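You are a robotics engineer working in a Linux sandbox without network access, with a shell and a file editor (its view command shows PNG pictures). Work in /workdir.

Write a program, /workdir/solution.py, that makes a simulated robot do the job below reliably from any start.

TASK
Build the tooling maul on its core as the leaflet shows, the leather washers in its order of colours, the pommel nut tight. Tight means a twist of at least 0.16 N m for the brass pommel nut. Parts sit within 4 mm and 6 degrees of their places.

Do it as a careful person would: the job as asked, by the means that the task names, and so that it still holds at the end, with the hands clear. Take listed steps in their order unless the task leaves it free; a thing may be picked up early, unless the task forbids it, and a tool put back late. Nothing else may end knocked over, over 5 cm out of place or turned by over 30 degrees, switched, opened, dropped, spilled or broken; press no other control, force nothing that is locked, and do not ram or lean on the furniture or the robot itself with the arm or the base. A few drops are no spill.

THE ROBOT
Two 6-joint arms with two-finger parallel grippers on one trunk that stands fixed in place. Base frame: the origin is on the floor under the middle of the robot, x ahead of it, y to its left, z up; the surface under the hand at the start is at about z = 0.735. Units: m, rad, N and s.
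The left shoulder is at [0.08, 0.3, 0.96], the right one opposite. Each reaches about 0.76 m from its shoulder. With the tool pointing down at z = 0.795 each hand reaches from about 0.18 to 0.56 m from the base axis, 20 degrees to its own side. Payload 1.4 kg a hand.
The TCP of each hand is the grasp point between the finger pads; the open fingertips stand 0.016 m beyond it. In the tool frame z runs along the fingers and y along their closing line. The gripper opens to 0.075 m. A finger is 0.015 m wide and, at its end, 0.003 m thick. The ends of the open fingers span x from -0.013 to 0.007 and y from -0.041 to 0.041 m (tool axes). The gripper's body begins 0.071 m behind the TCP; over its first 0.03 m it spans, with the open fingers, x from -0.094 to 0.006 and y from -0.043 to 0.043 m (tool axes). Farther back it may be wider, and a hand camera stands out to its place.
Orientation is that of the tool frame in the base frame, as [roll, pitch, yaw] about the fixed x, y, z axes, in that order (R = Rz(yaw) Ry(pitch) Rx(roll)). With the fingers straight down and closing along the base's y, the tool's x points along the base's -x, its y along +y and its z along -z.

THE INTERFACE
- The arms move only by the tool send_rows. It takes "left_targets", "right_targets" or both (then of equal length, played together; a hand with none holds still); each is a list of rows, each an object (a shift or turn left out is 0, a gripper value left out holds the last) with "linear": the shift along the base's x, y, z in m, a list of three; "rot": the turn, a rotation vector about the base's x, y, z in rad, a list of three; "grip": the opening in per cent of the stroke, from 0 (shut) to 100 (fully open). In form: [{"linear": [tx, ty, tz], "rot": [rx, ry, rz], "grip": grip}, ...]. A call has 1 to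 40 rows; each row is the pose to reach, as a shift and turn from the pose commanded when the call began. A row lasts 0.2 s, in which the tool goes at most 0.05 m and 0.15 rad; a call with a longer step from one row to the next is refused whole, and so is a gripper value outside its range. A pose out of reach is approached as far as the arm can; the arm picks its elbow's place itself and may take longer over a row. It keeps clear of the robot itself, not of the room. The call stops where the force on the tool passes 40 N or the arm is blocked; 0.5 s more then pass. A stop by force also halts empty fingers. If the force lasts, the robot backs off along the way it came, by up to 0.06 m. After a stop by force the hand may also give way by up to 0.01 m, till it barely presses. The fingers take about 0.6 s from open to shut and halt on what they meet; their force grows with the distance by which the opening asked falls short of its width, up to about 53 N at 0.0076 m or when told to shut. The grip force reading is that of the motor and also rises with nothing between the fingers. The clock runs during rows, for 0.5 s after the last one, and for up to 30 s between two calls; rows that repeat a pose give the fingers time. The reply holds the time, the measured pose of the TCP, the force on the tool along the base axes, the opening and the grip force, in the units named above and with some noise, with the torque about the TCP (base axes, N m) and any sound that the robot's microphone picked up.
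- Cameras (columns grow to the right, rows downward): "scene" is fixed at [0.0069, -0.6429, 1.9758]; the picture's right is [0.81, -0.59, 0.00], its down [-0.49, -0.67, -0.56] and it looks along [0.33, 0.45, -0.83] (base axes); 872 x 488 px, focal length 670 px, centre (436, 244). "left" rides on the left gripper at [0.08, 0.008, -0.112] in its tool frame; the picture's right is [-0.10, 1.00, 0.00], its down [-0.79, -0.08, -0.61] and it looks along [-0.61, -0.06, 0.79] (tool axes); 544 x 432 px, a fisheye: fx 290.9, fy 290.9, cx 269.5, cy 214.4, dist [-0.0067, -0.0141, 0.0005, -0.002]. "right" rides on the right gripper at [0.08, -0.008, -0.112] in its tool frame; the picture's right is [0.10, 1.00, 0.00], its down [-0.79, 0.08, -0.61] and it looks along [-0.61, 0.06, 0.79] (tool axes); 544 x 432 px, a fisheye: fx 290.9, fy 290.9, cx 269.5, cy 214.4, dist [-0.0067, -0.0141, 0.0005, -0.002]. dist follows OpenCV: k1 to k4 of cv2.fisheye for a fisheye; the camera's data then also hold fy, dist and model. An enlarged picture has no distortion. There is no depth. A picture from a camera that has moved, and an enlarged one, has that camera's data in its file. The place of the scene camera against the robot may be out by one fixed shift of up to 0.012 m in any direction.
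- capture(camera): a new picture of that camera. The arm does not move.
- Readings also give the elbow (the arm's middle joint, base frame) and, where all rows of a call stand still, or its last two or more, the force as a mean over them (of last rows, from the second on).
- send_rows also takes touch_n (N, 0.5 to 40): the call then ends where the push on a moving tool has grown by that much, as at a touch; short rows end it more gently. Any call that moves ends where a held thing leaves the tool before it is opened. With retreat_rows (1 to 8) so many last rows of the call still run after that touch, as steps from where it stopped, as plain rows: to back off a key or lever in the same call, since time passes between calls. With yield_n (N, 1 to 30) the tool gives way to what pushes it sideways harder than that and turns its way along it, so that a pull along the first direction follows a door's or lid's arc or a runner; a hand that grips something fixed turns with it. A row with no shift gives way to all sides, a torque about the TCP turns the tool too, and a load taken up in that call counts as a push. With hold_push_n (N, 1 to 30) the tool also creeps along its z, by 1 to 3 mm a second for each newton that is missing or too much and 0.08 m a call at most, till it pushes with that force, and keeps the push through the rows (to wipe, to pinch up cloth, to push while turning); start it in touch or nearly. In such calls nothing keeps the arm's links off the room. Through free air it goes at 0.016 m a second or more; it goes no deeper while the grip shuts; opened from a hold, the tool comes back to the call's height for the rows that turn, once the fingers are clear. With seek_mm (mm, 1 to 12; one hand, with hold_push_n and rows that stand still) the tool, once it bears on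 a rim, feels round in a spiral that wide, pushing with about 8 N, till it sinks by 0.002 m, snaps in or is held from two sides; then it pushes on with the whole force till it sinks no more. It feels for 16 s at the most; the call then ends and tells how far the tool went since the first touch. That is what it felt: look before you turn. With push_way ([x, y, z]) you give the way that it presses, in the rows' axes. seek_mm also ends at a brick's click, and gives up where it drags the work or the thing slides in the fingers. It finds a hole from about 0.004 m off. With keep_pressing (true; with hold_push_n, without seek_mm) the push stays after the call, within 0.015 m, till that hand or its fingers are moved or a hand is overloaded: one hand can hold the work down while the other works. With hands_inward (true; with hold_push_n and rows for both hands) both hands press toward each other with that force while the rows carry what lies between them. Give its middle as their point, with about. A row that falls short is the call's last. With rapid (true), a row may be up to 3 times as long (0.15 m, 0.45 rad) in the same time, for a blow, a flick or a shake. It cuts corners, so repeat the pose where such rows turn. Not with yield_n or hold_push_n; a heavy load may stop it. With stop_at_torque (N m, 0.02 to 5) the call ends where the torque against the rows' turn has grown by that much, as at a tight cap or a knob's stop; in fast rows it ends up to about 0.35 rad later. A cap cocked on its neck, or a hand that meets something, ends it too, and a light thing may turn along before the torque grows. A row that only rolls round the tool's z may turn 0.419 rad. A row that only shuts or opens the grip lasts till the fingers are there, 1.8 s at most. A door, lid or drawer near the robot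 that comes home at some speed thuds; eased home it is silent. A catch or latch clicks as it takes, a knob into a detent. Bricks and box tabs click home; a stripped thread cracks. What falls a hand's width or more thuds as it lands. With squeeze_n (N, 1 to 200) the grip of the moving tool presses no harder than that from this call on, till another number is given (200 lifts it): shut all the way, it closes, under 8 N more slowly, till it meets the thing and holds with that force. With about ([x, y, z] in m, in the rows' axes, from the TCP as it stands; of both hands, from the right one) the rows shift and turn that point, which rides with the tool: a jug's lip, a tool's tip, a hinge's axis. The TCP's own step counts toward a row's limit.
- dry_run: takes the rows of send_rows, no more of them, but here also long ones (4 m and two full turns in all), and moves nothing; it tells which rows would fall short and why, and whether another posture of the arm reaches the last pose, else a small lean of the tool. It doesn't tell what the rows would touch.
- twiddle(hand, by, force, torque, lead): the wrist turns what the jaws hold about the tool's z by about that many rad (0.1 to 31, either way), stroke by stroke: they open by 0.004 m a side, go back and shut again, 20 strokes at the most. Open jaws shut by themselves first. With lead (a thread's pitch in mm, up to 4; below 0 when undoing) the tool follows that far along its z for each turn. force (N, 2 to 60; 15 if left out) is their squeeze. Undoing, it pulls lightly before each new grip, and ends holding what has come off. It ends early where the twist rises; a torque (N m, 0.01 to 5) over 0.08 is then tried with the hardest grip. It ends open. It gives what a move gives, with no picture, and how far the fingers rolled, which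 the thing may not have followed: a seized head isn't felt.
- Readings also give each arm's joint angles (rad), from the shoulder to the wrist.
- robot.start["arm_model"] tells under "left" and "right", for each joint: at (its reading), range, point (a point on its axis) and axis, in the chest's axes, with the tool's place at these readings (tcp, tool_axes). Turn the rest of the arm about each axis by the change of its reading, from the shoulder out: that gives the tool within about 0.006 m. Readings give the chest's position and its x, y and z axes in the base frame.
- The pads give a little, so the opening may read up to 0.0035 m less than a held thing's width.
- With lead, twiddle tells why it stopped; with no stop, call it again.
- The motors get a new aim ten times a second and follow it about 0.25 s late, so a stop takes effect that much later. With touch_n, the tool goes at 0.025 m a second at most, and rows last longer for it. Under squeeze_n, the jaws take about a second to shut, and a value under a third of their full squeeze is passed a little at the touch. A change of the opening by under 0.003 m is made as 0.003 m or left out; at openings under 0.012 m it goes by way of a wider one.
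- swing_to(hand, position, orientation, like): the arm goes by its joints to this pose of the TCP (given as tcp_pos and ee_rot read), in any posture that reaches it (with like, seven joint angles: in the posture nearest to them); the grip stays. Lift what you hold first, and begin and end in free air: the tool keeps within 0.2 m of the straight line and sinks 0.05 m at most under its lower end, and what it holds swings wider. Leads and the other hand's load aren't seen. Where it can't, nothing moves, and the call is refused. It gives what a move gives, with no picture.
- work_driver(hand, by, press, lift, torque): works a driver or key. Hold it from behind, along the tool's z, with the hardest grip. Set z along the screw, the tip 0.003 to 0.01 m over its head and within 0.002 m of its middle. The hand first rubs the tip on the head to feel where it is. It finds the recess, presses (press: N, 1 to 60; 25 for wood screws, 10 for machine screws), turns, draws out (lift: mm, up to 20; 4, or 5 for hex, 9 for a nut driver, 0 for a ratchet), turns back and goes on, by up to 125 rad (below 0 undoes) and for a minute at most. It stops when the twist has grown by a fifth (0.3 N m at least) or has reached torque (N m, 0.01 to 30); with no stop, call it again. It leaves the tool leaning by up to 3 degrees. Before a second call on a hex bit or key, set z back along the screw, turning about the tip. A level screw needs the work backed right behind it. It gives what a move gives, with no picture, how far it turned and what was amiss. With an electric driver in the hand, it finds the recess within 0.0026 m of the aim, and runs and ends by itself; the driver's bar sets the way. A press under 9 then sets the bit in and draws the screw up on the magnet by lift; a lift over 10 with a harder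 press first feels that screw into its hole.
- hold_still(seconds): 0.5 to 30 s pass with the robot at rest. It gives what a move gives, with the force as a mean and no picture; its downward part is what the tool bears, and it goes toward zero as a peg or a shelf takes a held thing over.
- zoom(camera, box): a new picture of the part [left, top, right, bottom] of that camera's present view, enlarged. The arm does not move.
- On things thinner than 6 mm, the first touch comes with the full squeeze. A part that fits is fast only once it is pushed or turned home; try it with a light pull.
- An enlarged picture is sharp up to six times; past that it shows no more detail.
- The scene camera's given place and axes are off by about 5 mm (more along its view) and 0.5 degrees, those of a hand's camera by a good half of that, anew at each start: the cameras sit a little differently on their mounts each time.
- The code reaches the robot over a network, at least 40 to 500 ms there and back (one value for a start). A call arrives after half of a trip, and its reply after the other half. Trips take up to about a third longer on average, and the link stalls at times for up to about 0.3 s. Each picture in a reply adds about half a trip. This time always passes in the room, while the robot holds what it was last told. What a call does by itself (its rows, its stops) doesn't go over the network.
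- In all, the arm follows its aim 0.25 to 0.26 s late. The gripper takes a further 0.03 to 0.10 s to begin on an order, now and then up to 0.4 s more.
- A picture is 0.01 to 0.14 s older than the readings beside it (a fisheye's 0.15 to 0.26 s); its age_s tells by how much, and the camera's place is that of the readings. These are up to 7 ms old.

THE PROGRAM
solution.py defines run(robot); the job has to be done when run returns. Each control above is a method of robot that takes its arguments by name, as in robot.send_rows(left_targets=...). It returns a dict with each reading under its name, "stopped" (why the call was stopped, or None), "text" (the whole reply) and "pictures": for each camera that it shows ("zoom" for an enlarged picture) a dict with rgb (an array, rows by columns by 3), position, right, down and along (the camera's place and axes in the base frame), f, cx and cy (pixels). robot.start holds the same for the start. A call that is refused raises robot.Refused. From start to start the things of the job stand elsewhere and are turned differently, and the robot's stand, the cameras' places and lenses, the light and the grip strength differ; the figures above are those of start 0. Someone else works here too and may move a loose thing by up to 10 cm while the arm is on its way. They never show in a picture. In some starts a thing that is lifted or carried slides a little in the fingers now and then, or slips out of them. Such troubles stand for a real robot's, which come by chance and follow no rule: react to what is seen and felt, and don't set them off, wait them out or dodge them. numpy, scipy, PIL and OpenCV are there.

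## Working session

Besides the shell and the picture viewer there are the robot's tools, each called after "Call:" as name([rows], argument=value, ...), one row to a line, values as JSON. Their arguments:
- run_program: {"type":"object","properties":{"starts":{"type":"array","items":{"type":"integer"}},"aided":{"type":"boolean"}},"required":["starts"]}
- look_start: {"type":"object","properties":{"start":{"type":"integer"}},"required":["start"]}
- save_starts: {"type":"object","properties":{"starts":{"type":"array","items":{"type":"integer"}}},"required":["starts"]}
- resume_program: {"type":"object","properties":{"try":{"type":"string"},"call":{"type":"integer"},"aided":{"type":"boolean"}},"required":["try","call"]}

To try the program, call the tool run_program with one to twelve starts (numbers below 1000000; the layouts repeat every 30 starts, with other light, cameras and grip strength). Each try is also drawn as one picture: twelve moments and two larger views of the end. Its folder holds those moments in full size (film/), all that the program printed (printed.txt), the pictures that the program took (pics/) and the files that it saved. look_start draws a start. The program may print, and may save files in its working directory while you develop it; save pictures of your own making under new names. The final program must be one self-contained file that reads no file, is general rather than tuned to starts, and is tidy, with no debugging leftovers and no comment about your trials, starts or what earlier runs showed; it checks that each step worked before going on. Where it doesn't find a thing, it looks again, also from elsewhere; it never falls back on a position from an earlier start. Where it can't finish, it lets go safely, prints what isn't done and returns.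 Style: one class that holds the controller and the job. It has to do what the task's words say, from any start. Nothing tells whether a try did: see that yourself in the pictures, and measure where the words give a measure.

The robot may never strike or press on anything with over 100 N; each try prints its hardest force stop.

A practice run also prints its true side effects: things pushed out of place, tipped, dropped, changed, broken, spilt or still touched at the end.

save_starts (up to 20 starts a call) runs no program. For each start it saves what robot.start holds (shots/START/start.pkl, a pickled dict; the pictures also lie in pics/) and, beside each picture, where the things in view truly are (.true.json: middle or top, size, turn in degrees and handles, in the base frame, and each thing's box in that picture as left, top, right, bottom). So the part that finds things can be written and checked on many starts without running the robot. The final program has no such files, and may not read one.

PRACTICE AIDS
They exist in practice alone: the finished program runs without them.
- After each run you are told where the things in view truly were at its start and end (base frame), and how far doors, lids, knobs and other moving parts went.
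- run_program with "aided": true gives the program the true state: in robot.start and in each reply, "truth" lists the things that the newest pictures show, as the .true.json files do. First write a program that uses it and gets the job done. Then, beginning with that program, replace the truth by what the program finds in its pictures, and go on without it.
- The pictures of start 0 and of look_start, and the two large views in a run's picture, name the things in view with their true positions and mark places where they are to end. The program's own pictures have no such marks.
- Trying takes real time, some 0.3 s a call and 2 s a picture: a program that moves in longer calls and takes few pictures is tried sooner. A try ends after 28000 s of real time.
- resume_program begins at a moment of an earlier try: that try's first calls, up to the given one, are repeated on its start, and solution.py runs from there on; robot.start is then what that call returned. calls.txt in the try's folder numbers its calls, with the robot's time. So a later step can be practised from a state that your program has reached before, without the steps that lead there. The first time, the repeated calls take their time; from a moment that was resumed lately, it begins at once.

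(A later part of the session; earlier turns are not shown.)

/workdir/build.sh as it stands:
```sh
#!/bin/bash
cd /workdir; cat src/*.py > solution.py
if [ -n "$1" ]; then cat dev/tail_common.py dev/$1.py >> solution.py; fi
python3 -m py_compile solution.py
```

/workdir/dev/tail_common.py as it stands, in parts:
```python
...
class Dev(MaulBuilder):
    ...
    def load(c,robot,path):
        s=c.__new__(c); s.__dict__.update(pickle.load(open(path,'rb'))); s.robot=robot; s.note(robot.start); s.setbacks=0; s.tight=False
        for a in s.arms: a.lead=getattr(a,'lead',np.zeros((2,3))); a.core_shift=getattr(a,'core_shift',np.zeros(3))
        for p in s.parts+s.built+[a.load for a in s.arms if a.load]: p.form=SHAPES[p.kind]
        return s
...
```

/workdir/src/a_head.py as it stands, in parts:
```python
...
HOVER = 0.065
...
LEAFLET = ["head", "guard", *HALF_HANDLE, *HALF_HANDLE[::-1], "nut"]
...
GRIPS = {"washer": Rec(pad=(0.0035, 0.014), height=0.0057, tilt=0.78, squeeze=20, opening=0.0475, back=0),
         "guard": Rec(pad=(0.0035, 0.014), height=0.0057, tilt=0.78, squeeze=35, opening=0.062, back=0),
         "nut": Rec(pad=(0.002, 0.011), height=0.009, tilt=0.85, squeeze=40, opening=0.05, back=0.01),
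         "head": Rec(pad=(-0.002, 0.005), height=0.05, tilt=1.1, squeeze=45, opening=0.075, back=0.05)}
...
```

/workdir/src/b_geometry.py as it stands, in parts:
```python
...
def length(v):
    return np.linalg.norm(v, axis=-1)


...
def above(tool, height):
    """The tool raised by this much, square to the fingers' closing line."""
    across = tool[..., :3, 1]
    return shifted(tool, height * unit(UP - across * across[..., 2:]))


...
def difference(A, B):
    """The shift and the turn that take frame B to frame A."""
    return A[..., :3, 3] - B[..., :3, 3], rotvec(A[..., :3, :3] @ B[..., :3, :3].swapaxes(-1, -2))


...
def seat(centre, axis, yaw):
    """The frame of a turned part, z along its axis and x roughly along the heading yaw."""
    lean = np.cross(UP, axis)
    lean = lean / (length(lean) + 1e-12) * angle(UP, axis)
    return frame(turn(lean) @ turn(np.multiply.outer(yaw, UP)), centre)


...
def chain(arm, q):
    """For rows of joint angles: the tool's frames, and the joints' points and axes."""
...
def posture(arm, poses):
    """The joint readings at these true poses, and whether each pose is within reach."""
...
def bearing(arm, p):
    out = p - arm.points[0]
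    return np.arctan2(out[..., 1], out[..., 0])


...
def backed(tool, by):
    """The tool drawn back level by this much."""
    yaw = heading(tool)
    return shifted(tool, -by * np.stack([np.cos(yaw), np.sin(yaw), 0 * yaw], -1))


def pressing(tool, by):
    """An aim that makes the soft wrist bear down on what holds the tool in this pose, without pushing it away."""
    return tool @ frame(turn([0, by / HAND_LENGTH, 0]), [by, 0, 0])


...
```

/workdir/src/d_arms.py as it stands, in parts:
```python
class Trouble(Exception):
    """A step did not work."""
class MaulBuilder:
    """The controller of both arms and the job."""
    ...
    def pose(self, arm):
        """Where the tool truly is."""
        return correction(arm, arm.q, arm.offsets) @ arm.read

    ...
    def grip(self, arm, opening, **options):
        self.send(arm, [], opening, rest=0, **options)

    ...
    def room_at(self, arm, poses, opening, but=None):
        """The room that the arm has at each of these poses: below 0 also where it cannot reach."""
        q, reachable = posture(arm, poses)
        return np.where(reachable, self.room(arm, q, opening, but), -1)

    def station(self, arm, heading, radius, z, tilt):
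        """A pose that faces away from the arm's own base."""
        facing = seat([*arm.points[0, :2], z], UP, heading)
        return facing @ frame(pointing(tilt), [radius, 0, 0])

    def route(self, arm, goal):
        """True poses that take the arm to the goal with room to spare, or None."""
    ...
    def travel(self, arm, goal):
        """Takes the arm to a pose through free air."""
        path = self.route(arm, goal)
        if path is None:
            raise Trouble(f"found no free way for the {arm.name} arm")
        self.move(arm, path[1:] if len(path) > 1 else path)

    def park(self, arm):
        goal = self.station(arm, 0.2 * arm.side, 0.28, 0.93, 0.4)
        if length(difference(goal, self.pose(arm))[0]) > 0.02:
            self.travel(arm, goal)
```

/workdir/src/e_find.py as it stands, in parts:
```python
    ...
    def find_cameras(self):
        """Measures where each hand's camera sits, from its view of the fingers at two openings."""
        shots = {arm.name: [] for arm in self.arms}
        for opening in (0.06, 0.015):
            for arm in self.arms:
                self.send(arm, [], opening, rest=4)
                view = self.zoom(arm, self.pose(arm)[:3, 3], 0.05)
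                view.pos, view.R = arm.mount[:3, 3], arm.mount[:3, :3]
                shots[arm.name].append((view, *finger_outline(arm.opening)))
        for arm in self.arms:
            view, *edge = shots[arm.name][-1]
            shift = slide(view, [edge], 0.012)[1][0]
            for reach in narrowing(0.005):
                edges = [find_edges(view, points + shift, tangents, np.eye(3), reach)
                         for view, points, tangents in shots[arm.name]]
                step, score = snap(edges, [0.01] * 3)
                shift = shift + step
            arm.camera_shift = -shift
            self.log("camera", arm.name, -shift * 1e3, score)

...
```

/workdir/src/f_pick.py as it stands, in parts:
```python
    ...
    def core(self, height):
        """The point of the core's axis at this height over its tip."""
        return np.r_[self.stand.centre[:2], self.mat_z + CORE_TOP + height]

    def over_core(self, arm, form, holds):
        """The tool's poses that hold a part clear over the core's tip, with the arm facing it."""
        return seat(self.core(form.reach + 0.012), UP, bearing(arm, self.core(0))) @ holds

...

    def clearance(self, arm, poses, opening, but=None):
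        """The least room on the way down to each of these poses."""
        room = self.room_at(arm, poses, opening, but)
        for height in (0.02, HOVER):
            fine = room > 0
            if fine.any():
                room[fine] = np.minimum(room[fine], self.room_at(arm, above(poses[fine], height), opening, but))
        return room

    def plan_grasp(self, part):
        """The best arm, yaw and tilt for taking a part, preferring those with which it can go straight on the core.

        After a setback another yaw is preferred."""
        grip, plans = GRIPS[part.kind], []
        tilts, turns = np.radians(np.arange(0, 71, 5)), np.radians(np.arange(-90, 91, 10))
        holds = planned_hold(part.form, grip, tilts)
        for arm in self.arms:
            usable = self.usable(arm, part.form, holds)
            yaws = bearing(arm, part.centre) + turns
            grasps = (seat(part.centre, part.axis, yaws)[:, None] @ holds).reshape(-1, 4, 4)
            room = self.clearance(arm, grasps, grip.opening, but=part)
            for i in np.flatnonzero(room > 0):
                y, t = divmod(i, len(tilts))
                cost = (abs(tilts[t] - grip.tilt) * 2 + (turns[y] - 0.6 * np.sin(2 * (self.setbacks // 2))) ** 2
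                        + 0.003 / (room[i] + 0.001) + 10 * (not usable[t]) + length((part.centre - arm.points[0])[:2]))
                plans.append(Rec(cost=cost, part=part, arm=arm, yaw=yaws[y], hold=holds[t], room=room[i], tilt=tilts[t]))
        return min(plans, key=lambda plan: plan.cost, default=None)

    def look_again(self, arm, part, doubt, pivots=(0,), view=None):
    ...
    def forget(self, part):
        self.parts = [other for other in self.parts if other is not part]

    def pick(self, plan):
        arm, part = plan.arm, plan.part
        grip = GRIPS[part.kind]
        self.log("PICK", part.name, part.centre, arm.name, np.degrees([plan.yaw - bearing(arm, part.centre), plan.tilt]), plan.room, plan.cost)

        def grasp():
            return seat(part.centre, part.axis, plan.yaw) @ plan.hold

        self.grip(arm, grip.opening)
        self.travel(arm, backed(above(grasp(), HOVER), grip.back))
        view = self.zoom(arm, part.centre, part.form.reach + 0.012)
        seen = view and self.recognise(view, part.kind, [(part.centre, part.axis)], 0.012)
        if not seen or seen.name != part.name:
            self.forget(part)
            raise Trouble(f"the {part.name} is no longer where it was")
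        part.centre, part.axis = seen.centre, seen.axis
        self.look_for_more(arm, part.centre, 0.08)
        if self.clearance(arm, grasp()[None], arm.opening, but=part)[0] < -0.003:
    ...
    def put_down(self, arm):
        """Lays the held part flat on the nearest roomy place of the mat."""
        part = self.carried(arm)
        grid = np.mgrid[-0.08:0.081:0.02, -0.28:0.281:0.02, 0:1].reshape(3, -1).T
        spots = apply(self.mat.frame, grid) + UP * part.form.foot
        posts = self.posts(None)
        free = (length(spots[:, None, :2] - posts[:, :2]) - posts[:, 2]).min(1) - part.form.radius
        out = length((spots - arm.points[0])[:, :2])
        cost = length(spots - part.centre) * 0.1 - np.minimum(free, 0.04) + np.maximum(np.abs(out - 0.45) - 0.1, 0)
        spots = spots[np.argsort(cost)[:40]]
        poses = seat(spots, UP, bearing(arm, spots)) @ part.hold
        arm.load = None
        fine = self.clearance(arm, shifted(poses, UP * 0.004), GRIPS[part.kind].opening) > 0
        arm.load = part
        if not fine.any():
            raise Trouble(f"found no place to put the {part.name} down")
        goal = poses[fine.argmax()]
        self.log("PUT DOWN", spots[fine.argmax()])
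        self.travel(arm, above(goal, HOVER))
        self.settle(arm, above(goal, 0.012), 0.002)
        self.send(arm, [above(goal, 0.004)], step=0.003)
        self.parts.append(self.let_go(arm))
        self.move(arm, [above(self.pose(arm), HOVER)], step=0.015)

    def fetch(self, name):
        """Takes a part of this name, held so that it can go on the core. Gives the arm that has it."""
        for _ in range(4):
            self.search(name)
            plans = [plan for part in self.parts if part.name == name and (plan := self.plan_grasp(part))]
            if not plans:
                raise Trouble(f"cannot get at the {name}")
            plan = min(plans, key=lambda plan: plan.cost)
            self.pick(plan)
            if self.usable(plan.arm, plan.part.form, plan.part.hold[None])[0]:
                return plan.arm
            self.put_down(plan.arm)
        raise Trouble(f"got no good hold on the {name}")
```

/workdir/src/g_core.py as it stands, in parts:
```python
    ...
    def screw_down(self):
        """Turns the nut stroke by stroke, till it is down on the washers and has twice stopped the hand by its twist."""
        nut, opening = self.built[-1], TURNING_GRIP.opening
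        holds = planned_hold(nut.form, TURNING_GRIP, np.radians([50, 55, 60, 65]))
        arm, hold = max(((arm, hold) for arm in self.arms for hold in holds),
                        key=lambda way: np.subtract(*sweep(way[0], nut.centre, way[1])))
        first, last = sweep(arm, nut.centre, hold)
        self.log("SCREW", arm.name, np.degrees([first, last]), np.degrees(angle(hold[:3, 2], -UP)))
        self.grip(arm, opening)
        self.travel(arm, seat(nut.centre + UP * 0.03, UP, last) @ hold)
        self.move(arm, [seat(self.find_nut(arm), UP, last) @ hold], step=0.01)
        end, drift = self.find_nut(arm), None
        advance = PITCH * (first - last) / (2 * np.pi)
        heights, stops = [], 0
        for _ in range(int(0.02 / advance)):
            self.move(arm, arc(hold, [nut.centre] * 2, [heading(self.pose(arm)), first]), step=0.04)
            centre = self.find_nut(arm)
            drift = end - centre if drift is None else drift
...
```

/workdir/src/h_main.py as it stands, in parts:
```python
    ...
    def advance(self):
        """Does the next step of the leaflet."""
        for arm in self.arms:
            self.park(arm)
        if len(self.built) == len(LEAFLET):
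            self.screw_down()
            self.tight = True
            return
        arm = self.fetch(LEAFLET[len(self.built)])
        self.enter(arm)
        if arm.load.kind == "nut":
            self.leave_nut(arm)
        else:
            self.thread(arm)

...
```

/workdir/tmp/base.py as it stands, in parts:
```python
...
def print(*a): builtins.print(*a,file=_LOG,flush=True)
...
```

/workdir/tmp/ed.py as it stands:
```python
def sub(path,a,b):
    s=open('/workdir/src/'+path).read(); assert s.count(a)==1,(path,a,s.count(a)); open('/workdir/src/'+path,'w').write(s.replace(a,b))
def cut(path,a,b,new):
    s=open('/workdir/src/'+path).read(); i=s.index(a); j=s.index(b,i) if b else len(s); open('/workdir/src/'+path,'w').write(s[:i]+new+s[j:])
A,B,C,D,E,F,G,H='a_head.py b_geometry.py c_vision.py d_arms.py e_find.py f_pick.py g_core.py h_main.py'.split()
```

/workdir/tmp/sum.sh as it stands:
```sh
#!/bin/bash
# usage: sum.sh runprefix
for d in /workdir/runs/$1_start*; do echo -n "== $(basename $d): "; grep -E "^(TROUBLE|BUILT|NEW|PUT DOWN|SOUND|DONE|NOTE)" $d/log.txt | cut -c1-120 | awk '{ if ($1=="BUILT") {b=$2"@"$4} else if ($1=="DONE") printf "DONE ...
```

```bash
cd /workdir; python3 - <<'E'
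exec(open('/workdir/tmp/ed.py').read())
sub(F,'''    def plan_grasp(self, part):
        """The best arm, yaw and tilt for taking a part, preferring those with which it can go straight on the core.

        After a setback another yaw is preferred."""''','''    def plan_grasps(self, part):
        """The ways to take a part (arm, yaw, tilt), with a cost that favours those with which it can go straight on the core.

        After a setback another yaw is favoured."""''')
sub(F,"        return min(plans, key=lambda plan: plan.cost, default=None)\n","        return plans\n")
cut(F,"            plans = [plan for part","            self.pick(plan)",'''            self.park_both()
            plans = [plan for part in self.parts if part.name == name for plan in self.plan_grasps(part)]
            plans = sorted(plans, key=lambda plan: plan.cost)[:24:3]
            plan = next((plan for plan in plans if self.route(plan.arm, hover_pose(plan)) is not None), None)
            if not plan:
                raise Trouble(f"cannot get at the {name}")
''')
sub(B,"def pressing(",'''def grasp_pose(plan):
    return seat(plan.part.centre, plan.part.axis, plan.yaw) @ plan.hold


def hover_pose(plan):
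    """Where the hand stands to see a part before it goes down to it."""
    return backed(above(grasp_pose(plan), HOVER), GRIPS[plan.part.kind].back)


def pressing(''')
sub(F,'''
        def grasp():
            return seat(part.centre, part.axis, plan.yaw) @ plan.hold

''','')
sub(F,"backed(above(grasp(), HOVER), grip.back)","hover_pose(plan)")
s=open('src/'+F).read().replace("grasp()","grasp_pose(plan)"); open('src/'+F,'w').write(s)
sub(H,"        for arm in self.arms:\n            self.park(arm)\n        if len(self.built) == len(LEAFLET):\n","        if len(self.built) == len(LEAFLET):\n")
sub(H,"        for arm in self.arms:\n            self.park(arm)","        self.park_both()")
cut(D,"    def park(self","",'''    def park_both(self):
        for arm in sorted(self.arms, key=lambda arm: arm.side * self.pose(arm)[1, 3]):
            goal = self.station(arm, 0.2 * arm.side, 0.28, 0.93, 0.4)
            if length(difference(goal, self.pose(arm))[0]) > 0.02:
                self.travel(arm, goal)
''')
sub(G,"        self.grip(arm, opening)\n        self.travel(arm, seat(nut","        self.park_both()\n        self.grip(arm, opening)\n        self.travel(arm, seat(nut")
E
grep -n "self.park(" src/*.py; cat > tmp/rt.py <<'E'
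exec(open('/workdir/dev/lib.py').read())
def st(p):
    b=MaulBuilder.__new__(MaulBuilder); b.__dict__.update(pickle.load(open(p,'rb'))); b.setbacks=0
    for a in b.arms:
        a.load=None; q,_=posture(a,b.station(a,.2*a.side,.28,.93,.4)[None]); a.q=q[0]; a.read=chain(a,q)[0][0]; a.opening=.05
    return b
for p in ('029_start30/state15','029_start33/state1','029_start37/state1','029_start31/state2'):
    b=st(f'/workdir/runs/{p}.pkl')
    for part in b.parts:
        t=time.time(); plans=sorted(b.plan_grasps(part),key=lambda p:p.cost); t1=time.time()
        if not plans: print(p,part.name,part.centre,'NO PLAN'); continue
        pl=plans[0]; r=b.route(pl.arm,hover_pose(pl)); t2=time.time()
        a=pl.arm; q0,r0=a.q,a.read; a.q=posture(a,above(grasp_pose(pl),.04)[None])[0][0]; a.read=chain(a,a.q[None])[0][0]; a.load=part; part.hold=pl.hold; a.opening=2*part.form.radius
        keep=b.parts; b.forget(part); r2=b.route(a,b.over_core(a,part.form,pl.hold)); b.parts=keep; a.q,a.read,a.load,a.opening=q0,r0,None,.05
        if pl.cost>1 or r is None or r2 is None or time.time()-t1>.3: print(p,part.name,part.centre[:2].round(3),a.name,np.degrees([pl.yaw-bearing(a,part.centre),pl.tilt]).round(),round(pl.cost,2),'room',round(pl.room*1e3,1),'rows',r is not None and len(r),r2 is not None and len(r2),'t',np.round([t1-t,t2-t1,time.time()-t2],2))
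E
python3 tmp/rt.py
```

```text
029_start30/state15 tan [ 0.584 -0.017] left [-50.  45.] 2.29 room 2.3 rows 19 29 t [0.23 0.02 0.1 ]
029_start30/state15 black [ 0.576 -0.094] right [40. 45.] 1.55 room 5.1 rows 18 27 t [0.26 0.01 0.05]
029_start33/state1 burgundy [ 0.567 -0.308] right [-30.  45.] 1.19 room 6.5 rows 12 20 t [0.29 0.01 0.03]
029_start37/state1 guard [ 0.575 -0.098] right [50. 45.] 1.94 room 3.9 rows 19 24 t [0.26 0.01 0.06]
029_start37/state1 burgundy [ 0.323 -0.325] right [-50.  10.] 12.63 room 6.7 rows 11 False t [0.23 0.01 0.01]
029_start37/state1 nut [0.345 0.258] left [-10.  50.] 0.67 room 8.9 rows False 21 t [0.36 0.   0.03]
029_start31/state2 tan [ 0.622 -0.059] right [20. 45.] 1.08 room 8.0 rows 20 31 t [0.26 0.01 0.05]
029_start31/state2 nut [0.644 0.003] left [-40.  50.] 3.55 room 0.3 rows 19 22 t [0.24 0.02 0.17]
```

```bash
cd /workdir; python3 - <<'E'
exec(open('/workdir/tmp/ed.py').read())
cut(F,"    def clearance","    def plan_grasps",'''    def clearance(self, arm, poses, opening, part):
        """The least room on the way down to a part at each of these poses."""
        room = self.room_at(arm, poses, opening, part)
        for height, back in ((0.02, 0), (HOVER, 0), (HOVER, GRIPS[part.kind].back)):
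            fine = room > 0
            if fine.any():
                room[fine] = np.minimum(room[fine], self.room_at(arm, backed(above(poses[fine], height), back), opening, part))
        return room

''')
s=open('src/'+F).read().replace("but=part)","part)").replace("GRIPS[part.kind].opening) > 0","GRIPS[part.kind].opening, part) > 0"); open('src/'+F,'w').write(s)
E
./build.sh t_all; grep -n "clearance" src/*.py
```

```text
src/f_pick.py:15:    def clearance(self, arm, poses, opening, part):
src/f_pick.py:35:            room = self.clearance(arm, grasps, grip.opening, part)
src/f_pick.py:89:        if self.clearance(arm, grasp_pose(plan)[None], arm.opening, part)[0] < -0.003:
src/f_pick.py:127:        fine = self.clearance(arm, shifted(poses, UP * 0.004), GRIPS[part.kind].opening, part) > 0
```

Call:
run_program(starts=[31,34,36,37])

```text
start 31: the program ran to its end; ended at 1432 s after 864 calls; force stops 0; side effects: none; picture: runs/032_start31/film.png
truly, at the start (base frame, m): cream maul head middle [0.61, 0.137, 0.777], turned -90.0 degrees; brass guard middle [0.661, -0.269, 0.75], turned -62.0 degrees; black leather washer middle [0.377, -0.088, 0.748], turned -87.0 degrees; burgundy leather washer middle [0.363, -0.004, 0.744], turned 65.0 degrees; tan leather washer middle [0.52, 0.345, 0.748], turned -105.0 degrees; tan leather washer middle [0.424, 0.045, 0.748], turned -51.0 degrees; tan leather washer middle [0.634, 0.258, 0.748], turned -173.0 degrees; burgundy leather washer middle [0.408, -0.323, 0.748], turned -36.0 degrees; black leather washer middle [0.425, 0.122, 0.748], turned 147.0 degrees; tan leather washer middle [0.622, -0.059, 0.748], turned -125.0 degrees; tan leather washer middle [0.577, 0.288, 0.748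], turned 64.0 degrees; black leather washer middle [0.605, -0.349, 0.748], turned 179.0 degrees; burgundy leather washer middle [0.376, -0.159, 0.748], turned -4.0 degrees; tan leather washer middle [0.675, 0.158, 0.748], turned 58.0 degrees; tan leather washer middle [0.441, -0.047, 0.748], turned -167.0 degrees; tan leather washer middle [0.392, 0.305, 0.748], turned -167.0 degrees
truly, at the end (base frame, m): cream maul head middle [0.511, -0.017, 0.801], turned -105.0 degrees; brass guard middle [0.511, -0.017, 0.84], turned -33.0 degrees; black leather washer middle [0.511, -0.017, 0.85], turned -80.0 degrees; burgundy leather washer middle [0.511, -0.017, 0.961], turned 18.0 degrees; tan leather washer middle [0.511, -0.017, 0.905], turned -144.0 degrees; tan leather washer middle [0.511, -0.017, 0.874], turned -53.0 degrees; tan leather washer middle [0.511, -0.017, 0.937], turned 161.0 degrees; burgundy leather washer middle [0.511, -0.017, 0.889], turned 14.0 degrees; black leather washer middle [0.511, -0.017, 0.897], turned 141.0 degrees; tan leather washer middle [0.511, -0.017, 0.953], turned -130.0 degrees; tan leather washer middle [0.511, -0.017, 0.913], turned 36.0 degrees; black leather washer middle [0.511, -0.017, 0.969], turned -124.0 degrees; burgundy leather washer middle [0.511, -0.017, 0.858], turned 10.0 degrees; tan leather washer middle [0.511, -0.017, 0.945], turned 39.0 degrees; tan leather washer middle [0.511, -0.017, 0.881], turned -170.0 degrees; tan leather washer middle [0.511, -0.017, 0.866], turned 161.0 degrees
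FAILED 18 <run_path>.Trouble: the right arm was stopped: stopped in row 6 (right hand): the held thing left the tool; the commanded pose is now the measured one

start 34: the program ran to its end; ended at 1406 s after 917 calls; force stops 0; side effects: none; picture: runs/032_start34/film.png
truly, at the start (base frame, m): cream maul head middle [0.48, 0.123, 0.777], turned -118.0 degrees; brass guard middle [0.317, -0.069, 0.748], turned -99.0 degrees; black leather washer middle [0.336, 0.127, 0.748], turned -142.0 degrees; burgundy leather washer middle [0.647, -0.094, 0.748], turned 47.0 degrees; tan leather washer middle [0.353, 0.295, 0.748], turned 174.0 degrees; tan leather washer middle [0.407, 0.197, 0.748], turned -5.0 degrees; tan leather washer middle [0.617, -0.003, 0.748], turned 78.0 degrees; burgundy leather washer middle [0.44, -0.101, 0.748], turned -4.0 degrees; black leather washer middle [0.431, 0.306, 0.748], turned 30.0 degrees; tan leather washer middle [0.497, 0.286, 0.748], turned 106.0 degrees; tan leather washer middle [0.631, 0.233, 0.748], turned 91.0 degrees; black leather washer middle [0.46, -0.294, 0.748], turned -160.0 degrees; burgundy leather washer middle [0.365, -0.158, 0.748], turned 54.0 degrees; tan leather washer middle [0.366, 0.032, 0.748], turned -53.0 degrees; tan leather washer middle [0.638, -0.271, 0.748], turned 163.0 degrees; tan leather washer middle [0.552, 0.066, 0.748], turned 81.0 degrees
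truly, at the end (base frame, m): cream maul head middle [0.5, 0.007, 0.801], turned -128.0 degrees; brass guard middle [0.5, 0.007, 0.84], turned -115.0 degrees; black leather washer middle [0.5, 0.007, 0.969], turned -146.0 degrees; burgundy leather washer middle [0.5, 0.007, 0.961], turned 73.0 degrees; tan leather washer middle [0.5, 0.007, 0.874], turned 153.0 degrees; tan leather washer middle [0.5, 0.007, 0.866], turned -10.0 degrees; tan leather washer middle [0.5, 0.007, 0.945], turned 76.0 degrees; burgundy leather washer middle [0.5, 0.007, 0.889], turned 5.0 degrees; black leather washer middle [0.5, 0.007, 0.85], turned -9.0 degrees; tan leather washer middle [0.5, 0.007, 0.905], turned 80.0 degrees; tan leather washer middle [0.5, 0.007, 0.913], turned 66.0 degrees; black leather washer middle [0.5, 0.007, 0.921], turned -123.0 degrees; burgundy leather washer middle [0.5, 0.007, 0.858], turned 63.0 degrees; tan leather washer middle [0.5, 0.007, 0.881], turned -55.0 degrees; tan leather washer middle [0.5, 0.007, 0.937], turned -165.0 degrees; tan leather washer middle [0.5, 0.007, 0.953], turned 132.0 degrees

start 36: the program ran to its end; ended at 960 s after 707 calls; force stops 0; side effects: none; picture: runs/032_start36/film.png
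truly, at the start (base frame, m): cream maul head middle [0.476, 0.082, 0.777], turned -59.0 degrees; brass guard middle [0.624, -0.181, 0.75], turned 149.0 degrees; black leather washer middle [0.351, -0.134, 0.748], turned -22.0 degrees; burgundy leather washer middle [0.573, -0.381, 0.748], turned 137.0 degrees; tan leather washer middle [0.489, 0.32, 0.748], turned 23.0 degrees; tan leather washer middle [0.548, -0.242, 0.748], turned 158.0 degrees; tan leather washer middle [0.478, -0.123, 0.748], turned -13.0 degrees; burgundy leather washer middle [0.34, -0.289, 0.748], turned -103.0 degrees; black leather washer middle [0.582, -0.086, 0.748], turned 132.0 degrees; tan leather washer middle [0.578, -0.028, 0.748], turned 66.0 degrees; tan leather washer middle [0.48, 0.225, 0.748], turned 163.0 degrees; black leather washer middle [0.363, -0.228, 0.748], turned -142.0 degrees; burgundy leather washer middle [0.637, -0.303, 0.748], turned 179.0 degrees; tan leather washer middle [0.647, 0.232, 0.748], turned 178.0 degrees; tan leather washer middle [0.518, -0.319, 0.748], turned 60.0 degrees; tan leather washer middle [0.353, 0.168, 0.748], turned -48.0 degrees
truly, at the end (base frame, m): cream maul head middle [0.501, -0.043, 0.801], turned -72.0 degrees; brass guard middle [0.5, -0.043, 0.84], turned 166.0 degrees; black leather washer middle [0.5, -0.043, 0.897], turned -22.0 degrees; burgundy leather washer middle [0.501, -0.043, 0.945], turned -172.0 degrees; tan leather washer middle [0.5, -0.043, 0.929], turned -61.0 degrees; tan leather washer middle [0.5, -0.043, 0.905], turned -172.0 degrees; tan leather washer middle [0.5, -0.043, 0.913], turned -25.0 degrees; burgundy leather washer middle [0.5, -0.043, 0.889], turned -105.0 degrees; black leather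 washer middle [0.582, -0.086, 0.748], turned 132.0 degrees; tan leather washer middle [0.578, -0.028, 0.748], turned 66.0 degrees; tan leather washer middle [0.501, -0.043, 0.874], turned 135.0 degrees; black leather washer middle [0.5, -0.043, 0.85], turned -125.0 degrees; burgundy leather washer middle [0.637, -0.303, 0.748], turned 179.0 degrees; tan leather washer middle [0.5, -0.043, 0.921], turned 146.0 degrees; tan leather washer middle [0.5, -0.043, 0.881], turned 98.0 degrees; tan leather washer middle [0.5, -0.043, 0.866], turned -62.0 degrees
FAILED 13 <run_path>.Trouble: cannot get at the tan

start 37: the program ran to its end; ended at 1473 s after 913 calls; force stops 0; side effects: none; picture: runs/032_start37/film.png
truly, at the start (base frame, m): cream maul head middle [0.417, 0.313, 0.777], turned 6.0 degrees; brass guard middle [0.573, -0.099, 0.75], turned 118.0 degrees; black leather washer middle [0.484, 0.315, 0.748], turned 145.0 degrees; burgundy leather washer middle [0.326, -0.258, 0.748], turned 3.0 degrees; tan leather washer middle [0.422, 0.201, 0.748], turned 170.0 degrees; tan leather washer middle [0.339, -0.199, 0.748], turned 78.0 degrees; tan leather washer middle [0.593, 0.284, 0.748], turned -58.0 degrees; burgundy leather washer middle [0.62, -0.35, 0.748], turned 109.0 degrees; black leather washer middle [0.468, 0.095, 0.748], turned -108.0 degrees; tan leather washer middle [0.621, 0.008, 0.748], turned 45.0 degrees; tan leather washer middle [0.571, 0.2, 0.748], turned -179.0 degrees; black leather washer middle [0.351, -0.124, 0.748], turned 171.0 degrees; burgundy leather washer middle [0.322, -0.325, 0.747], turned 39.0 degrees; tan leather washer middle [0.633, 0.227, 0.748], turned 85.0 degrees; tan leather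 washer middle [0.62, -0.289, 0.748], turned -178.0 degrees; tan leather washer middle [0.544, 0.05, 0.748], turned -131.0 degrees
truly, at the end (base frame, m): cream maul head middle [0.501, -0.043, 0.801], turned -39.0 degrees; brass guard middle [0.501, -0.043, 0.84], turned 78.0 degrees; black leather washer middle [0.5, -0.043, 0.969], turned 84.0 degrees; burgundy leather washer middle [0.5, -0.043, 0.889], turned -6.0 degrees; tan leather washer middle [0.501, -0.043, 0.874], turned 142.0 degrees; tan leather washer middle [0.501, -0.043, 0.866], turned 75.0 degrees; tan leather washer middle [0.501, -0.043, 0.905], turned -96.0 degrees; burgundy leather washer middle [0.5, -0.043, 0.929], turned 143.0 degrees; black leather washer middle [0.5, -0.043, 0.921], turned -108.0 degrees; tan leather washer middle [0.5, -0.043, 0.953], turned 29.0 degrees; tan leather washer middle [0.501, -0.043, 0.881], turned 164.0 degrees; black leather washer middle [0.501, -0.043, 0.85], turned 179.0 degrees; burgundy leather washer middle [0.5, -0.043, 0.961], turned 119.0 degrees; tan leather washer middle [0.5, -0.043, 0.945], turned 54.0 degrees; tan leather washer middle [0.501, -0.043, 0.937], turned -149.0 degrees; tan leather washer middle [0.5, -0.043, 0.913], turned -133.0 degrees
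```

```bash
cd /workdir; tmp/sum.sh 032
```

```text
== 032_start31: 
  [after 18@817] TROUBLE something is in the way of the right hand 
  [after 18@817] PUT DOWN [ 0.4663 -0.0732  0.7553]  last 18@817
== 032_start34: 
  [after 2@304] TROUBLE the black is no longer where it was 
  [after 17@719] NEW black [0.434  0.1073 0.7465] DONE@917 last 19@916
== 032_start36: 
  [after 10@534] TROUBLE the tan is not on the stack 
  [after 10@534] TROUBLE the tan is not on the stack 
  [after 13@696] TROUBLE cannot get at the tan 
  [after 13@696] TROUBLE cannot get at the tan 
  [after 13@696] TROUBLE cannot get at the tan 
  [after 13@696] TROUBLE cannot get at the tan 
  [after 13@696] TROUBLE cannot get at the tan 
  [after 13@696] TROUBLE cannot get at the tan  last 13@696
== 032_start37: 
  [after 18@732] TROUBLE the left arm was stopped: stopped in row 8 (left hand): the held thing left the tool; the commanded pose is now  
  [after 18@732] NEW nut [0.4474 0.2285 0.7571] DONE@913 last 19@912
```

```bash
cd /workdir/runs; for s in 31 34 36 37; do echo -n "$s depth: "; grep "^depth" 032_start$s/log.txt | awk '{printf "%.1f(%.1f) ",$2,$4}'; echo; echo -n " gauge out: "; grep "^gauge" 032_start$s/log.txt | sed 's/.*\]//' | awk '{printf "%.1f+%.1f ",$2,$1}'; echo; echo -n " gauge z: "; grep "^gauge" 032_start$s/log.txt | sed 's/\].*//' | awk '{printf "%.1f ",$NF}'; echo; echo -n " core: "; grep "^core" 032_start$s/log.txt | sed 's/^core [0-9]* //; s/  */ /g' | tr '\n' ' ' | cut -c1-500; echo; done;  awk '/BUILT 10 /{f=1} f{print; if(/TROUBLE/) exit}' 032_start36/log.txt | tail -12 | cut -c1-170
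```

```text
31 depth: 9.3(-0.0) 8.6(-0.2) 11.0(-0.2) 9.5(0.8) 11.8(-0.2) 10.5(-0.3) 2.3(4.5) 8.4(-0.5) 10.1(-0.3) 1.3(5.6) 12.1(1.0) 2.4(4.8) 9.0(-0.1) 6.0(0.3) 8.8(0.1) 8.5(-0.8) 8.6(-1.4) 10.2(-0.4) 7.7(0.7) 8.9(-0.1) 9.9(-0.2) 12.2(-0.9) 4.0(0.4) 4.3(-0.0) 
 gauge out: 1.9+-2.3 2.2+-0.3 2.0+-0.8 1.4+-0.3 0.6+0.5 0.8+0.0 3.2+-1.2 2.5+-1.4 0.8+-0.3 0.7+0.6 1.0+0.8 1.6+-0.2 1.6+2.3 3.0+0.4 3.3+0.7 3.3+-2.4 1.4+0.6 1.9+0.0 1.9+0.9 2.5+-0.7 1.8+2.0 3.1+-1.5 2.2+2.0 3.4+-1.4 2.6+1.2 3.2+-0.5 2.9+0.8 
 gauge z: 3.7 1.1 2.2 1.8 2.5 2.6 1.9 2.0 2.4 2.6 3.1 2.3 2.8 -4.4 5.2 1.2 2.8 2.2 3.0 2.1 1.5 -1.0 -0.6 -0.8 0.4 1.5 -4.9 
 core: [-1.47 -1.71] 0.62 [ 0.1 -0.78] 0.46 [-0.98 -0.36] 0.3 [-1.12 2.04] 0.34 [-1.24 0.25] 0.33 [-0. -1.01] 0.42 [1.35 0.67] 0.39 [ 0.97 -0.03] 0.44 [-0.91 0.69] 0.5 [ 0.29 -0.53] 0.47 [1.28 0.04] 0.5 [0.13 0.15] 0.56 [-2.24 -0.15] 0.5 [-0.46 -0.04] 0.49 [-0.2 0.59] 0.39 [ 1.27 -3.23] 0.31 [0.92 2.04] 0.46 [-0.66 0.02] 0.43 [-0.16 -0.25] 0.55 [ 0.4 -0.52] 0.61 [0.56 1.8 ] 0.47 [-0.63 -0.91] 0.55 [ 0.61 -0.26] 0.5 [ 0.47 -0.06] 0.49 [-0.94 0.29] 0.46 [ 1.37 -2.82] 0.36 [-0.69 2.56] 0.44 [0.03 0.17] 0.

34 depth: 7.3(-0.2) 10.7(-0.2) 9.7(-0.1) 11.3(-0.8) 8.8(-0.1) 9.4(0.4) 10.1(-0.5) 9.5(0.2) 8.7(-0.7) 9.3(-0.5) 10.2(-0.7) 11.2(-1.4) 10.4(-1.1) 10.2(-0.5) 10.0(-0.9) 11.1(-0.9) 10.4(-1.0) 10.9(-0.8) 5.3(-0.1) 6.1(-0.8) 
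 gauge out: 2.0+-2.0 2.0+-1.1 2.0+-1.4 1.4+-0.1 1.1+-1.1 1.4+-0.3 1.4+0.4 1.6+-0.2 0.5+-0.3 0.3+-0.3 1.4+-0.3 1.2+1.4 2.1+-0.4 0.1+1.7 1.1+-0.7 0.7+0.8 1.1+-1.0 0.5+1.2 1.3+-1.6 0.3+1.3 1.1+-0.5 1.8+1.1 2.5+-0.7 0.8+1.6 1.7+-1.2 2.0+0.9 2.6+-0.8 2.1+0.4 
 gauge z: 5.6 3.9 2.5 2.4 2.5 2.6 2.1 2.9 2.7 2.4 1.9 3.1 2.3 2.3 2.3 2.5 2.6 3.0 2.0 2.3 1.8 2.1 1.4 1.9 2.2 1.6 1.3 2.1 
 core: [ 2.66 -0.12] 0.57 [-0.6 0.28] 0.48 [-1.34 -0.62] 0.47 [-0.77 -1.49] 0.38 [-0.96 -2.38] 0.43 [0.44 0.99] 0.52 [1.13 0.27] 0.52 [1.55 0.28] 0.49 [ 1.32 -0.27] 0.53 [-0.08 0.13] 0.41 [1.23 0.41] 0.49 [-0.04 -0.48] 0.5 [-0.48 -0.55] 0.46 [-0.04 0.24] 0.43 [-2.08 0.14] 0.47 [0.66 0.21] 0.51 [ 0.9 -0.67] 0.43 [ 1.92 -0.81] 0.48 [-1.47 0.45] 0.46 [ 1.37 -3.3 ] 0.4 [0.9 2.81] 0.47 [-0.92 0.06] 0.48 [-0.4 0.67] 0.49 [0.39 0.01] 0.47 [0.02 0.35] 0.5 [ 0.6 -0.54] 0.47 [ 0.28 -0.07] 0.51 [-0.57 0.34] 0.59 

36 depth: 8.5(0.2) 7.5(0.6) 7.8(-0.0) 8.1(0.0) 10.6(-0.8) 9.8(-0.5) 9.4(-0.1) 8.6(-0.0) 8.4(0.1) 10.3(-0.4) 10.8(-0.3) 10.6(-1.2) 10.5(-0.1) 11.6(-1.4) 9.7(-1.6) 
 gauge out: 2.0+-4.3 -0.6+0.8 -0.1+-0.2 -0.2+-0.1 2.0+-0.8 1.6+-0.2 -0.3+-0.4 -0.6+-0.0 -0.6+0.4 -0.3+2.2 0.9+-0.9 0.4+1.6 1.3+-1.2 1.3+0.3 1.4+0.2 1.5+1.3 1.5+-1.6 1.5+0.3 1.3+-0.2 1.3+-0.1 1.2+0.9 1.8+0.5 
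 gauge z: 4.5 1.7 2.0 1.3 2.6 2.5 2.5 0.0 1.6 2.2 2.2 2.6 5.3 5.1 -4.8 -6.3 -5.3 -4.9 -6.1 1.3 1.9 1.4 
 core: [-0.48 -5.09] 0.38 [-0.26 2.32] 0.46 [0.57 1.04] 0.47 [0.55 1.56] 0.36 [-0.22 -0.78] 0.34 [ 1.03 -0.97] 0.45 [-0.93 0.96] 0.45 [-0.97 -0.86] 0.4 [-0.13 -2.74] 0.37 [1.48 4.26] 0.37 [ 0.6 -0.75] 0.43 [-0.33 0.94] 0.38 [ 0.44 -1.49] 0.48 [-0.08 0.32] 0.5 [-0.26 -1.63] 0.38 [ 0.33 -0.06] 0.42 [ 0.61 -2.72] 0.36 [-0.33 2.92] 0.42 [-0.03 1.77] 0.38 [ 0.41 -2.01] 0.43 [-0.04 2.36] 0.36 [-0.23 -2.03] 0.42 [-0.07 0.04] 0.38 [ 0.5 -3.46] 0.43 [-0.17 4.22] 0.42 [ 0.71 -1.55] 0.48 [0.73 0.33] 0.42 [ 0.06 -

37 depth: 10.9(0.9) 10.2(-0.6) 9.1(-0.1) 9.9(0.1) 9.8(-0.4) 8.6(-0.1) 9.6(0.4) 11.1(0.1) 9.4(-0.1) 11.0(-0.2) 11.0(-0.2) 11.5(-0.8) 9.0(-0.8) 9.5(0.1) 9.9(-0.1) 10.5(0.0) 9.8(0.1) 10.3(-0.2) 5.0(0.3) 5.7(-1.5) 
 gauge out: 2.0+-3.0 2.0+-0.1 1.9+-0.5 0.3+-0.1 1.6+-0.5 0.3+0.4 0.4+-0.0 1.2+-0.3 1.1+-0.2 1.1+1.0 0.4+2.4 1.8+-0.9 1.3+1.6 2.3+-1.5 1.3+1.1 2.0+-1.4 1.7+1.0 2.3+-1.6 2.3+-0.0 2.3+0.2 2.4+-0.6 1.2+1.5 2.0+-1.0 1.4+1.0 2.0+-0.6 1.6+0.2 1.7+0.9 2.2+0.8 2.6+-0.5 2.3+0.6 
 gauge z: 4.5 -0.1 2.5 3.0 1.1 2.3 2.5 2.6 -5.2 2.8 2.8 2.7 2.4 2.6 2.6 2.2 3.4 -4.8 2.3 3.3 2.2 2.5 2.0 1.7 2.0 1.9 2.7 2.6 1.7 2.0 
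 core: [ 0.07 -1.09] 0.48 [-0.37 -0.31] 0.51 [-0.2 -0.94] 0.41 [ 0.55 -3.07] 0.52 [0.34 0.71] 0.55 [ 1.51 -0.19] 0.46 [0.99 0.03] 0.5 [0.5 1.3] 0.46 [0.48 0.42] 0.5 [-2. -0.19] 0.48 [ 0.25 -0.06] 0.5 [ 1. -2.09] 0.54 [0.21 0.41] 0.49 [-1.44 -0.53] 0.49 [-0.02 -0.62] 0.51 [ 0.53 -0.17] 0.5 [0.41 0.35] 0.47 [0.76 1.01] 0.52 [-0.27 -1.43] 0.47 [-0.59 0.59] 0.62 [-1.26 -0.18] 0.54 [-0.34 0.2 ] 0.49 [-0.43 -0.3 ] 0.44 [-0.95 0.16] 0.5 [ 0.19 -0.05] 0.46 [0.12 0.04] 0.53 

again 133 tan [ 0.5017 -0.0443  0.9813] d [ 0.3 -0.2  0.2] 0.0 tilt 0.4 0.6
depth 10.7822 True -0.3341
lowest -0.0784
  send 561 r [ 0.4967 -0.0466  0.9301] err [-0.1 -0.   2.4] [-0.  -0.  -0.2] F [-1.2  0.9  3.4] M [0.01, 0.09, -0.02] w 0.0322 t 721.4 
  send 562 r [ 0.4969 -0.0467  0.9302] err [ 0.2 -0.2  0.1] [ 0.2 -0.   0. ] F [-1.3 -1.1 -1.5] M [0.0, -0.05, 0.01] w 0.047 t 722.9 
  send 563 r [ 0.4376 -0.0817  0.95  ] err [ 1.3  0.2 -0.2] [ 0.  -0.1  0. ] F [ 4.1  3.  -0.6] M [0.04, -0.04, -0.01] w 0.047 t 724.6 
again 134 tan [ 0.5008 -0.0436  0.916 ] d [-0.6 -0.4  5.3] 0.7 tilt 0.7 0.51
gauge [-0.6137 -1.3387  5.2608] -1.205 1.29
  send 565 r [ 0.423  -0.0888  1.0029] err [ 0.8 -0.4 -1. ] [-0.  -0.   0.1] F [ 1.1  0.1 -2. ] M [-0.02, -0.08, 0.02] w 0.047 t 726.2 
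again 135 tan [ 0.5013 -0.0411  0.9158] d [-0.2  2.   5.1] 0.6 tilt 0.6 0.47
gauge [-0.3052  1.1755  5.0835] 0.3292 1.29
TROUBLE the tan is not on the stack
```

```bash
cd /workdir/runs; awk '/BUILT 18 /{f=1} f{print}' 032_start31/log.txt | head -40 | cut -c1-180; echo;  awk '/BUILT 18 /{f=1} f{print; if(/NEW/) exit}' 032_start37/log.txt | cut -c1-180 | head -20
```

```text
BUILT 18 call 817 cpu 90
  send 818 r [ 0.3381 -0.3547  0.9299] err [ 3.7  0.9 -0.2] [-0.  -0.2  0.1] F [2.4 0.7 1.3] M [0.0, -0.07, 0.01] w 0.0475 t 1343.3 
PICK nut [0.6447 0.0031 0.756 ] right [30. 50.] 0.001 2.4752
  send 819 r [ 0.337  -0.3548  0.9294] err [ 2.6  0.8 -0.6] [ 0. -0.  0.] F [0.6 0.  0.4] M [0.01, -0.01, 0.0] w 0.0505 t 1345.1 
  send 820 r [ 0.6361 -0.0133  0.828 ] err [ 0.6 -1.9  1. ] [ 0.   0.3 -0.3] F [0.5 0.6 1.9] M [-0.01, 0.03, -0.02] w 0.0505 t 1350.9 
fit 212 nut OK [0.6475 0.007  0.7618] 0.57 z6.5 t0.3 [0.28 0.49] True
  send 830 r [ 0.6402 -0.0015  0.8266] err [-3.2 -2.7 -5.9] [-0.5  1.4  0.3] F [ 8.1  3.4 -2.3] M [-0.06, 0.09, -0.02] w 0.0505 t 1357.9 
  send 831 r [0.6427 0.0014 0.7802] err [-0.9  0.4  0.4] [-0.1  0.3  0.4] F [-4.8 -2.8  1.2] M [-0.01, 0.05, 0.03] w 0.0505 t 1361.1 
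again 213 nut [0.6482 0.0085 0.7615] d [ 0.8  1.6 -0.3] 0.4 tilt 0.2 0.58
  send 833 r [0.6443 0.0033 0.7681] err [-0.1  0.8  0.7] [-0.1 -0.1  0.3] F [-5.7 -3.5  1. ] M [-0.02, -0.01, 0.0] w 0.0505 t 1363.7 
again 214 nut [0.6488 0.0092 0.7614] d [ 0.5  0.6 -0.1] 0.2 tilt 0.1 0.67
hold error [-0.2171  0.6897  0.7314] [-0.0621 -0.118   0.0001]
  send 835 r [0.6463 0.0049 0.77  ] err [2.  2.4 2.5] [ 0.5 -0.5  0.3] F [4.3 2.7 2. ] M [-0.04, 0.06, 0.01] w 0.0346 t 1366.4 
  send 836 r [0.6428 0.0025 0.8052] err [-3.5 -2.5 -4.6] [-0.5  1.  -0.1] F [-6.8 -2.3 -1.7] M [-0.01, 0.0, 0.03] w 0.0346 t 1369.9 
  send 837 r [0.6466 0.0049 0.8093] err [-2.9 -2.4 -4.8] [-0.6  1.3 -0.1] F [-5.5 -2.4 -1.7] M [0.0, -0.05, -0.01] w 0.0346 t 1372.5 
again 215 nut [0.6488 0.009  0.8007] d [-2.4 -1.8 -1.9] 0.7 tilt 0.3 0.62
hold error [ 2.5088 -0.3433  2.5738] [-0.0439 -0.8468  0.0003]
  send 839 r [0.5483 0.0084 1.0314] err [-0.5  0.4 -5.3] [-0.9  1.1  0.6] F [5.1 2.9 0.2] M [-0.01, -0.03, 0.02] w 0.0346 t 1378.2 
again 216 nut [0.552  0.0112 1.0225] d [-0.   0.1 -0.3] 0.2 tilt 0.7 0.59
again 217 black [0.5528 0.0098 0.9672] d [-0.2  2.  -4.9] 0.7 tilt 0.7 0.45
gauge [-0.1838  1.7118 -4.888 ] 0.7571 2.9305
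  send 842 r [0.5493 0.0052 1.0222] err [-3.3 -2.1 -6.9] [-1.2  1.6  0. ] F [5.  3.6 0.2] M [-0.07, 0.03, -0.02] w 0.0346 t 1381.9 
  send 843 r [0.5493 0.0038 1.0247] err [-3.3 -3.1 -6.9] [-1.1  1.7  0.2] F [6.5 4.  0.6] M [-0.08, 0.01, 0.04] w 0.0346 t 1384.6 
  send 844 r [0.5488 0.0058 1.0262] err [-3.9 -2.2 -5.6] [-1.   1.6  0.2] F [2.8 1.6 0.5] M [-0.09, 0.04, 0.0] w 0.0346 t 1387.2 
  send 845 r [0.5501 0.0041 1.0229] err [-3.  -3.  -7.8] [-1.1  1.7  0.1] F [4.1 3.  0.4] M [-0.07, -0.01, 0.01] w 0.0346 t 1390.0 
  send 846 r [0.5488 0.0057 1.0263] err [-3.7 -2.2 -6.2] [-1.   1.6  0.3] F [ 2.9  1.7 -0.4] M [-0.07, 0.04, 0.04] w 0.0346 t 1392.6 
again 218 nut [0.5522 0.0085 1.0178] d [-0.3 -0.1  0.3] 0.2 tilt 0.1 0.64
core 219 [ 1.33 -0.93] 0.35
line up [-0.1312 -0.3875  1.0525] [3.0309 0.5764 1.3625] [3.4148 2.1656 6.6212]
  send 848 r [0.5482 0.0063 1.0219] err [-4.3 -2.1 -8.1] [-1.3  1.8  0.3] F [ 5.1  2.9 -0.5] M [-0.05, 0.02, 0.0] w 0.0346 t 1395.9 
  send 849 r [0.5492 0.0061 1.0258] err [-3.9 -2.  -5.8] [-1.1  1.6  0.4] F [4.4 1.9 0.5] M [-0.06, 0.01, 0.05] w 0.0346 t 1398.5 
  send 850 r [0.5491 0.0049 1.0226] err [-3.7 -3.1 -7.1] [-1.3  1.8  0.1] F [4.7 3.  0.1] M [-0.02, 0.02, -0.01] w 0.0346 t 1401.1 
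  send 851 r [0.549  0.0064 1.0231] err [-3.6 -2.6 -7.6] [-1.1  1.6  0.3] F [5.5 1.8 0.9] M [-0.06, 0.04, 0.01] w 0.0346 t 1403.7 
again 220 nut [0.5527 0.0095 1.0142] d [ 0.3  0.2 -0.4] 0.1 tilt 0.1 0.63
core 221 [0.24 0.21] 0.31
line up [ 0.5441  0.3644 -0.4562] [2.89   0.7769 1.5739] [3.528  2.9249 7.2645]
  send 853 r [0.5495 0.0066 1.0091] err [1.8 0.2 1.8] [ 0.3 -0.5  0.1] F [-4.6 -3.4 -3. ] M [0.1, -0.09, -0.01] w 0.0346 t 1408.0 
again 222 nut [0.5526 0.0093 1.0004] d [-0.7 -0.3  0.2] 0.5 tilt 0.5 0.62
depth 3.9721 True 0.4198
  send 855 r [0.5537 0.003  1.0089] err [3.  0.3 4.7] [ 0.3  0.3 -1.5] F [-6.3  0.   0.6] M [-0.03, -0.14, -0.47] w 0.0346 t 1411.4 

BUILT 18 call 732 cpu 86
  send 733 l [0.3349 0.3556 0.9311] err [ 0.3 -0.   1.1] [ 0.3 -0.1 -0.3] F [4.  0.1 1.3] M [0.04, -0.05, -0.02] w 0.0479 t 1104.0 
PICK nut [0.345  0.2583 0.7555] left [-20.  45.] 0.0083 0.8619
  send 734 l [0.3343 0.3555 0.9312] err [-0.3 -0.1  1.2] [ 0.2 -0.  -0.1] F [2.  0.6 0.8] M [0.02, -0.07, -0.02] w 0.051 t 1105.8 
  send 735 l [0.3303 0.2684 0.8276] err [-1.4  0.9  0.3] [-0.   0.1  0.6] F [-0.3  1.1  1.6] M [-0.04, 0.09, 0.0] w 0.051 t 1108.8 
fit 187 nut OK [0.3448 0.2565 0.756 ] 0.56 z0.7 t0.1 [0.32 0.69] True
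  send 740 l [0.3376 0.2591 0.8278] err [-1.6 -0.3  0.3] [-0.1  0.3 -0.3] F [-0.1  0.8  2.1] M [0.03, 0.08, -0.05] w 0.051 t 1112.1 
  send 741 l [0.3381 0.259  0.7746] err [-1.1 -0.5  0.1] [-0.1  0.4 -0.3] F [-0.9  0.6  1.7] M [0.02, 0.05, 0.01] w 0.051 t 1115.2 
  send 742 l [0.3394 0.2601 0.7746] err [-0.7  0.1  0. ] [-0.1  0.5 -0.1] F [-0.4  0.3  2.4] M [0.03, 0.05, -0.01] w 0.051 t 1117.8 
again 188 nut [0.3435 0.2583 0.7572] d [-1.3  1.8  1.2] 0.4 tilt 0.3 0.61
  send 744 l [0.3385 0.2616 0.764 ] err [-0.4 -0.2  0.2] [-0.   0.2  0.1] F [-0.1 -0.8  2.7] M [0.0, 0.06, 0.06] w 0.051 t 1120.0 
again 189 nut [0.343  0.2583 0.7574] d [-0.5 -0.   0.2] 0.0 tilt 0.3 0.56
hold error [ 0.7794  0.7558 -0.0418] [-0.0802  0.143  -0.0001]
  send 746 l [0.3389 0.2613 0.7641] err [ 0.  -0.5  0.3] [-0.2  0.2  0.1] F [-1.6  0.1  1. ] M [0.02, -0.1, -0.04] w 0.035 t 1122.0 
  send 747 l [0.3353 0.2616 0.8019] err [-4.7 -0.4 -2.1] [-0.   1.2  0.1] F [-0.2  0.4  0.3] M [-0.02, 0.07, -0.06] w 0.035 t 1125.4 
  send 748 l [0.3391 0.2628 0.804 ] err [-4.2  0.8 -2. ] [0.1 1.3 0.1] F [0.  0.3 1.2] M [0.01, 0.07, 0.02] w 0.035 t 1128.0 
again 190 nut [0.3445 0.2598 0.7972] d [ 0.9  0.3 -0.1] 0.1 tilt 0.7 0.66
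hold error [0.1235 0.0385 0.0806] [-0.0653  0.0841 -0.    ]
  send 750 l [0.4606 0.1916 0.8728] err [0. 0. 0.] [0. 0. 0.] F [2.4 0.8 0.7] M [0.03, 0.04, -0.06] w 0.0 t 1131.4 stopped in row 8 (left hand): the held thing left the tool; the c
TROUBLE the left arm was stopped: stopped in row 8 (left hand): the held thing left the tool; the commanded pose is now the measured one
```

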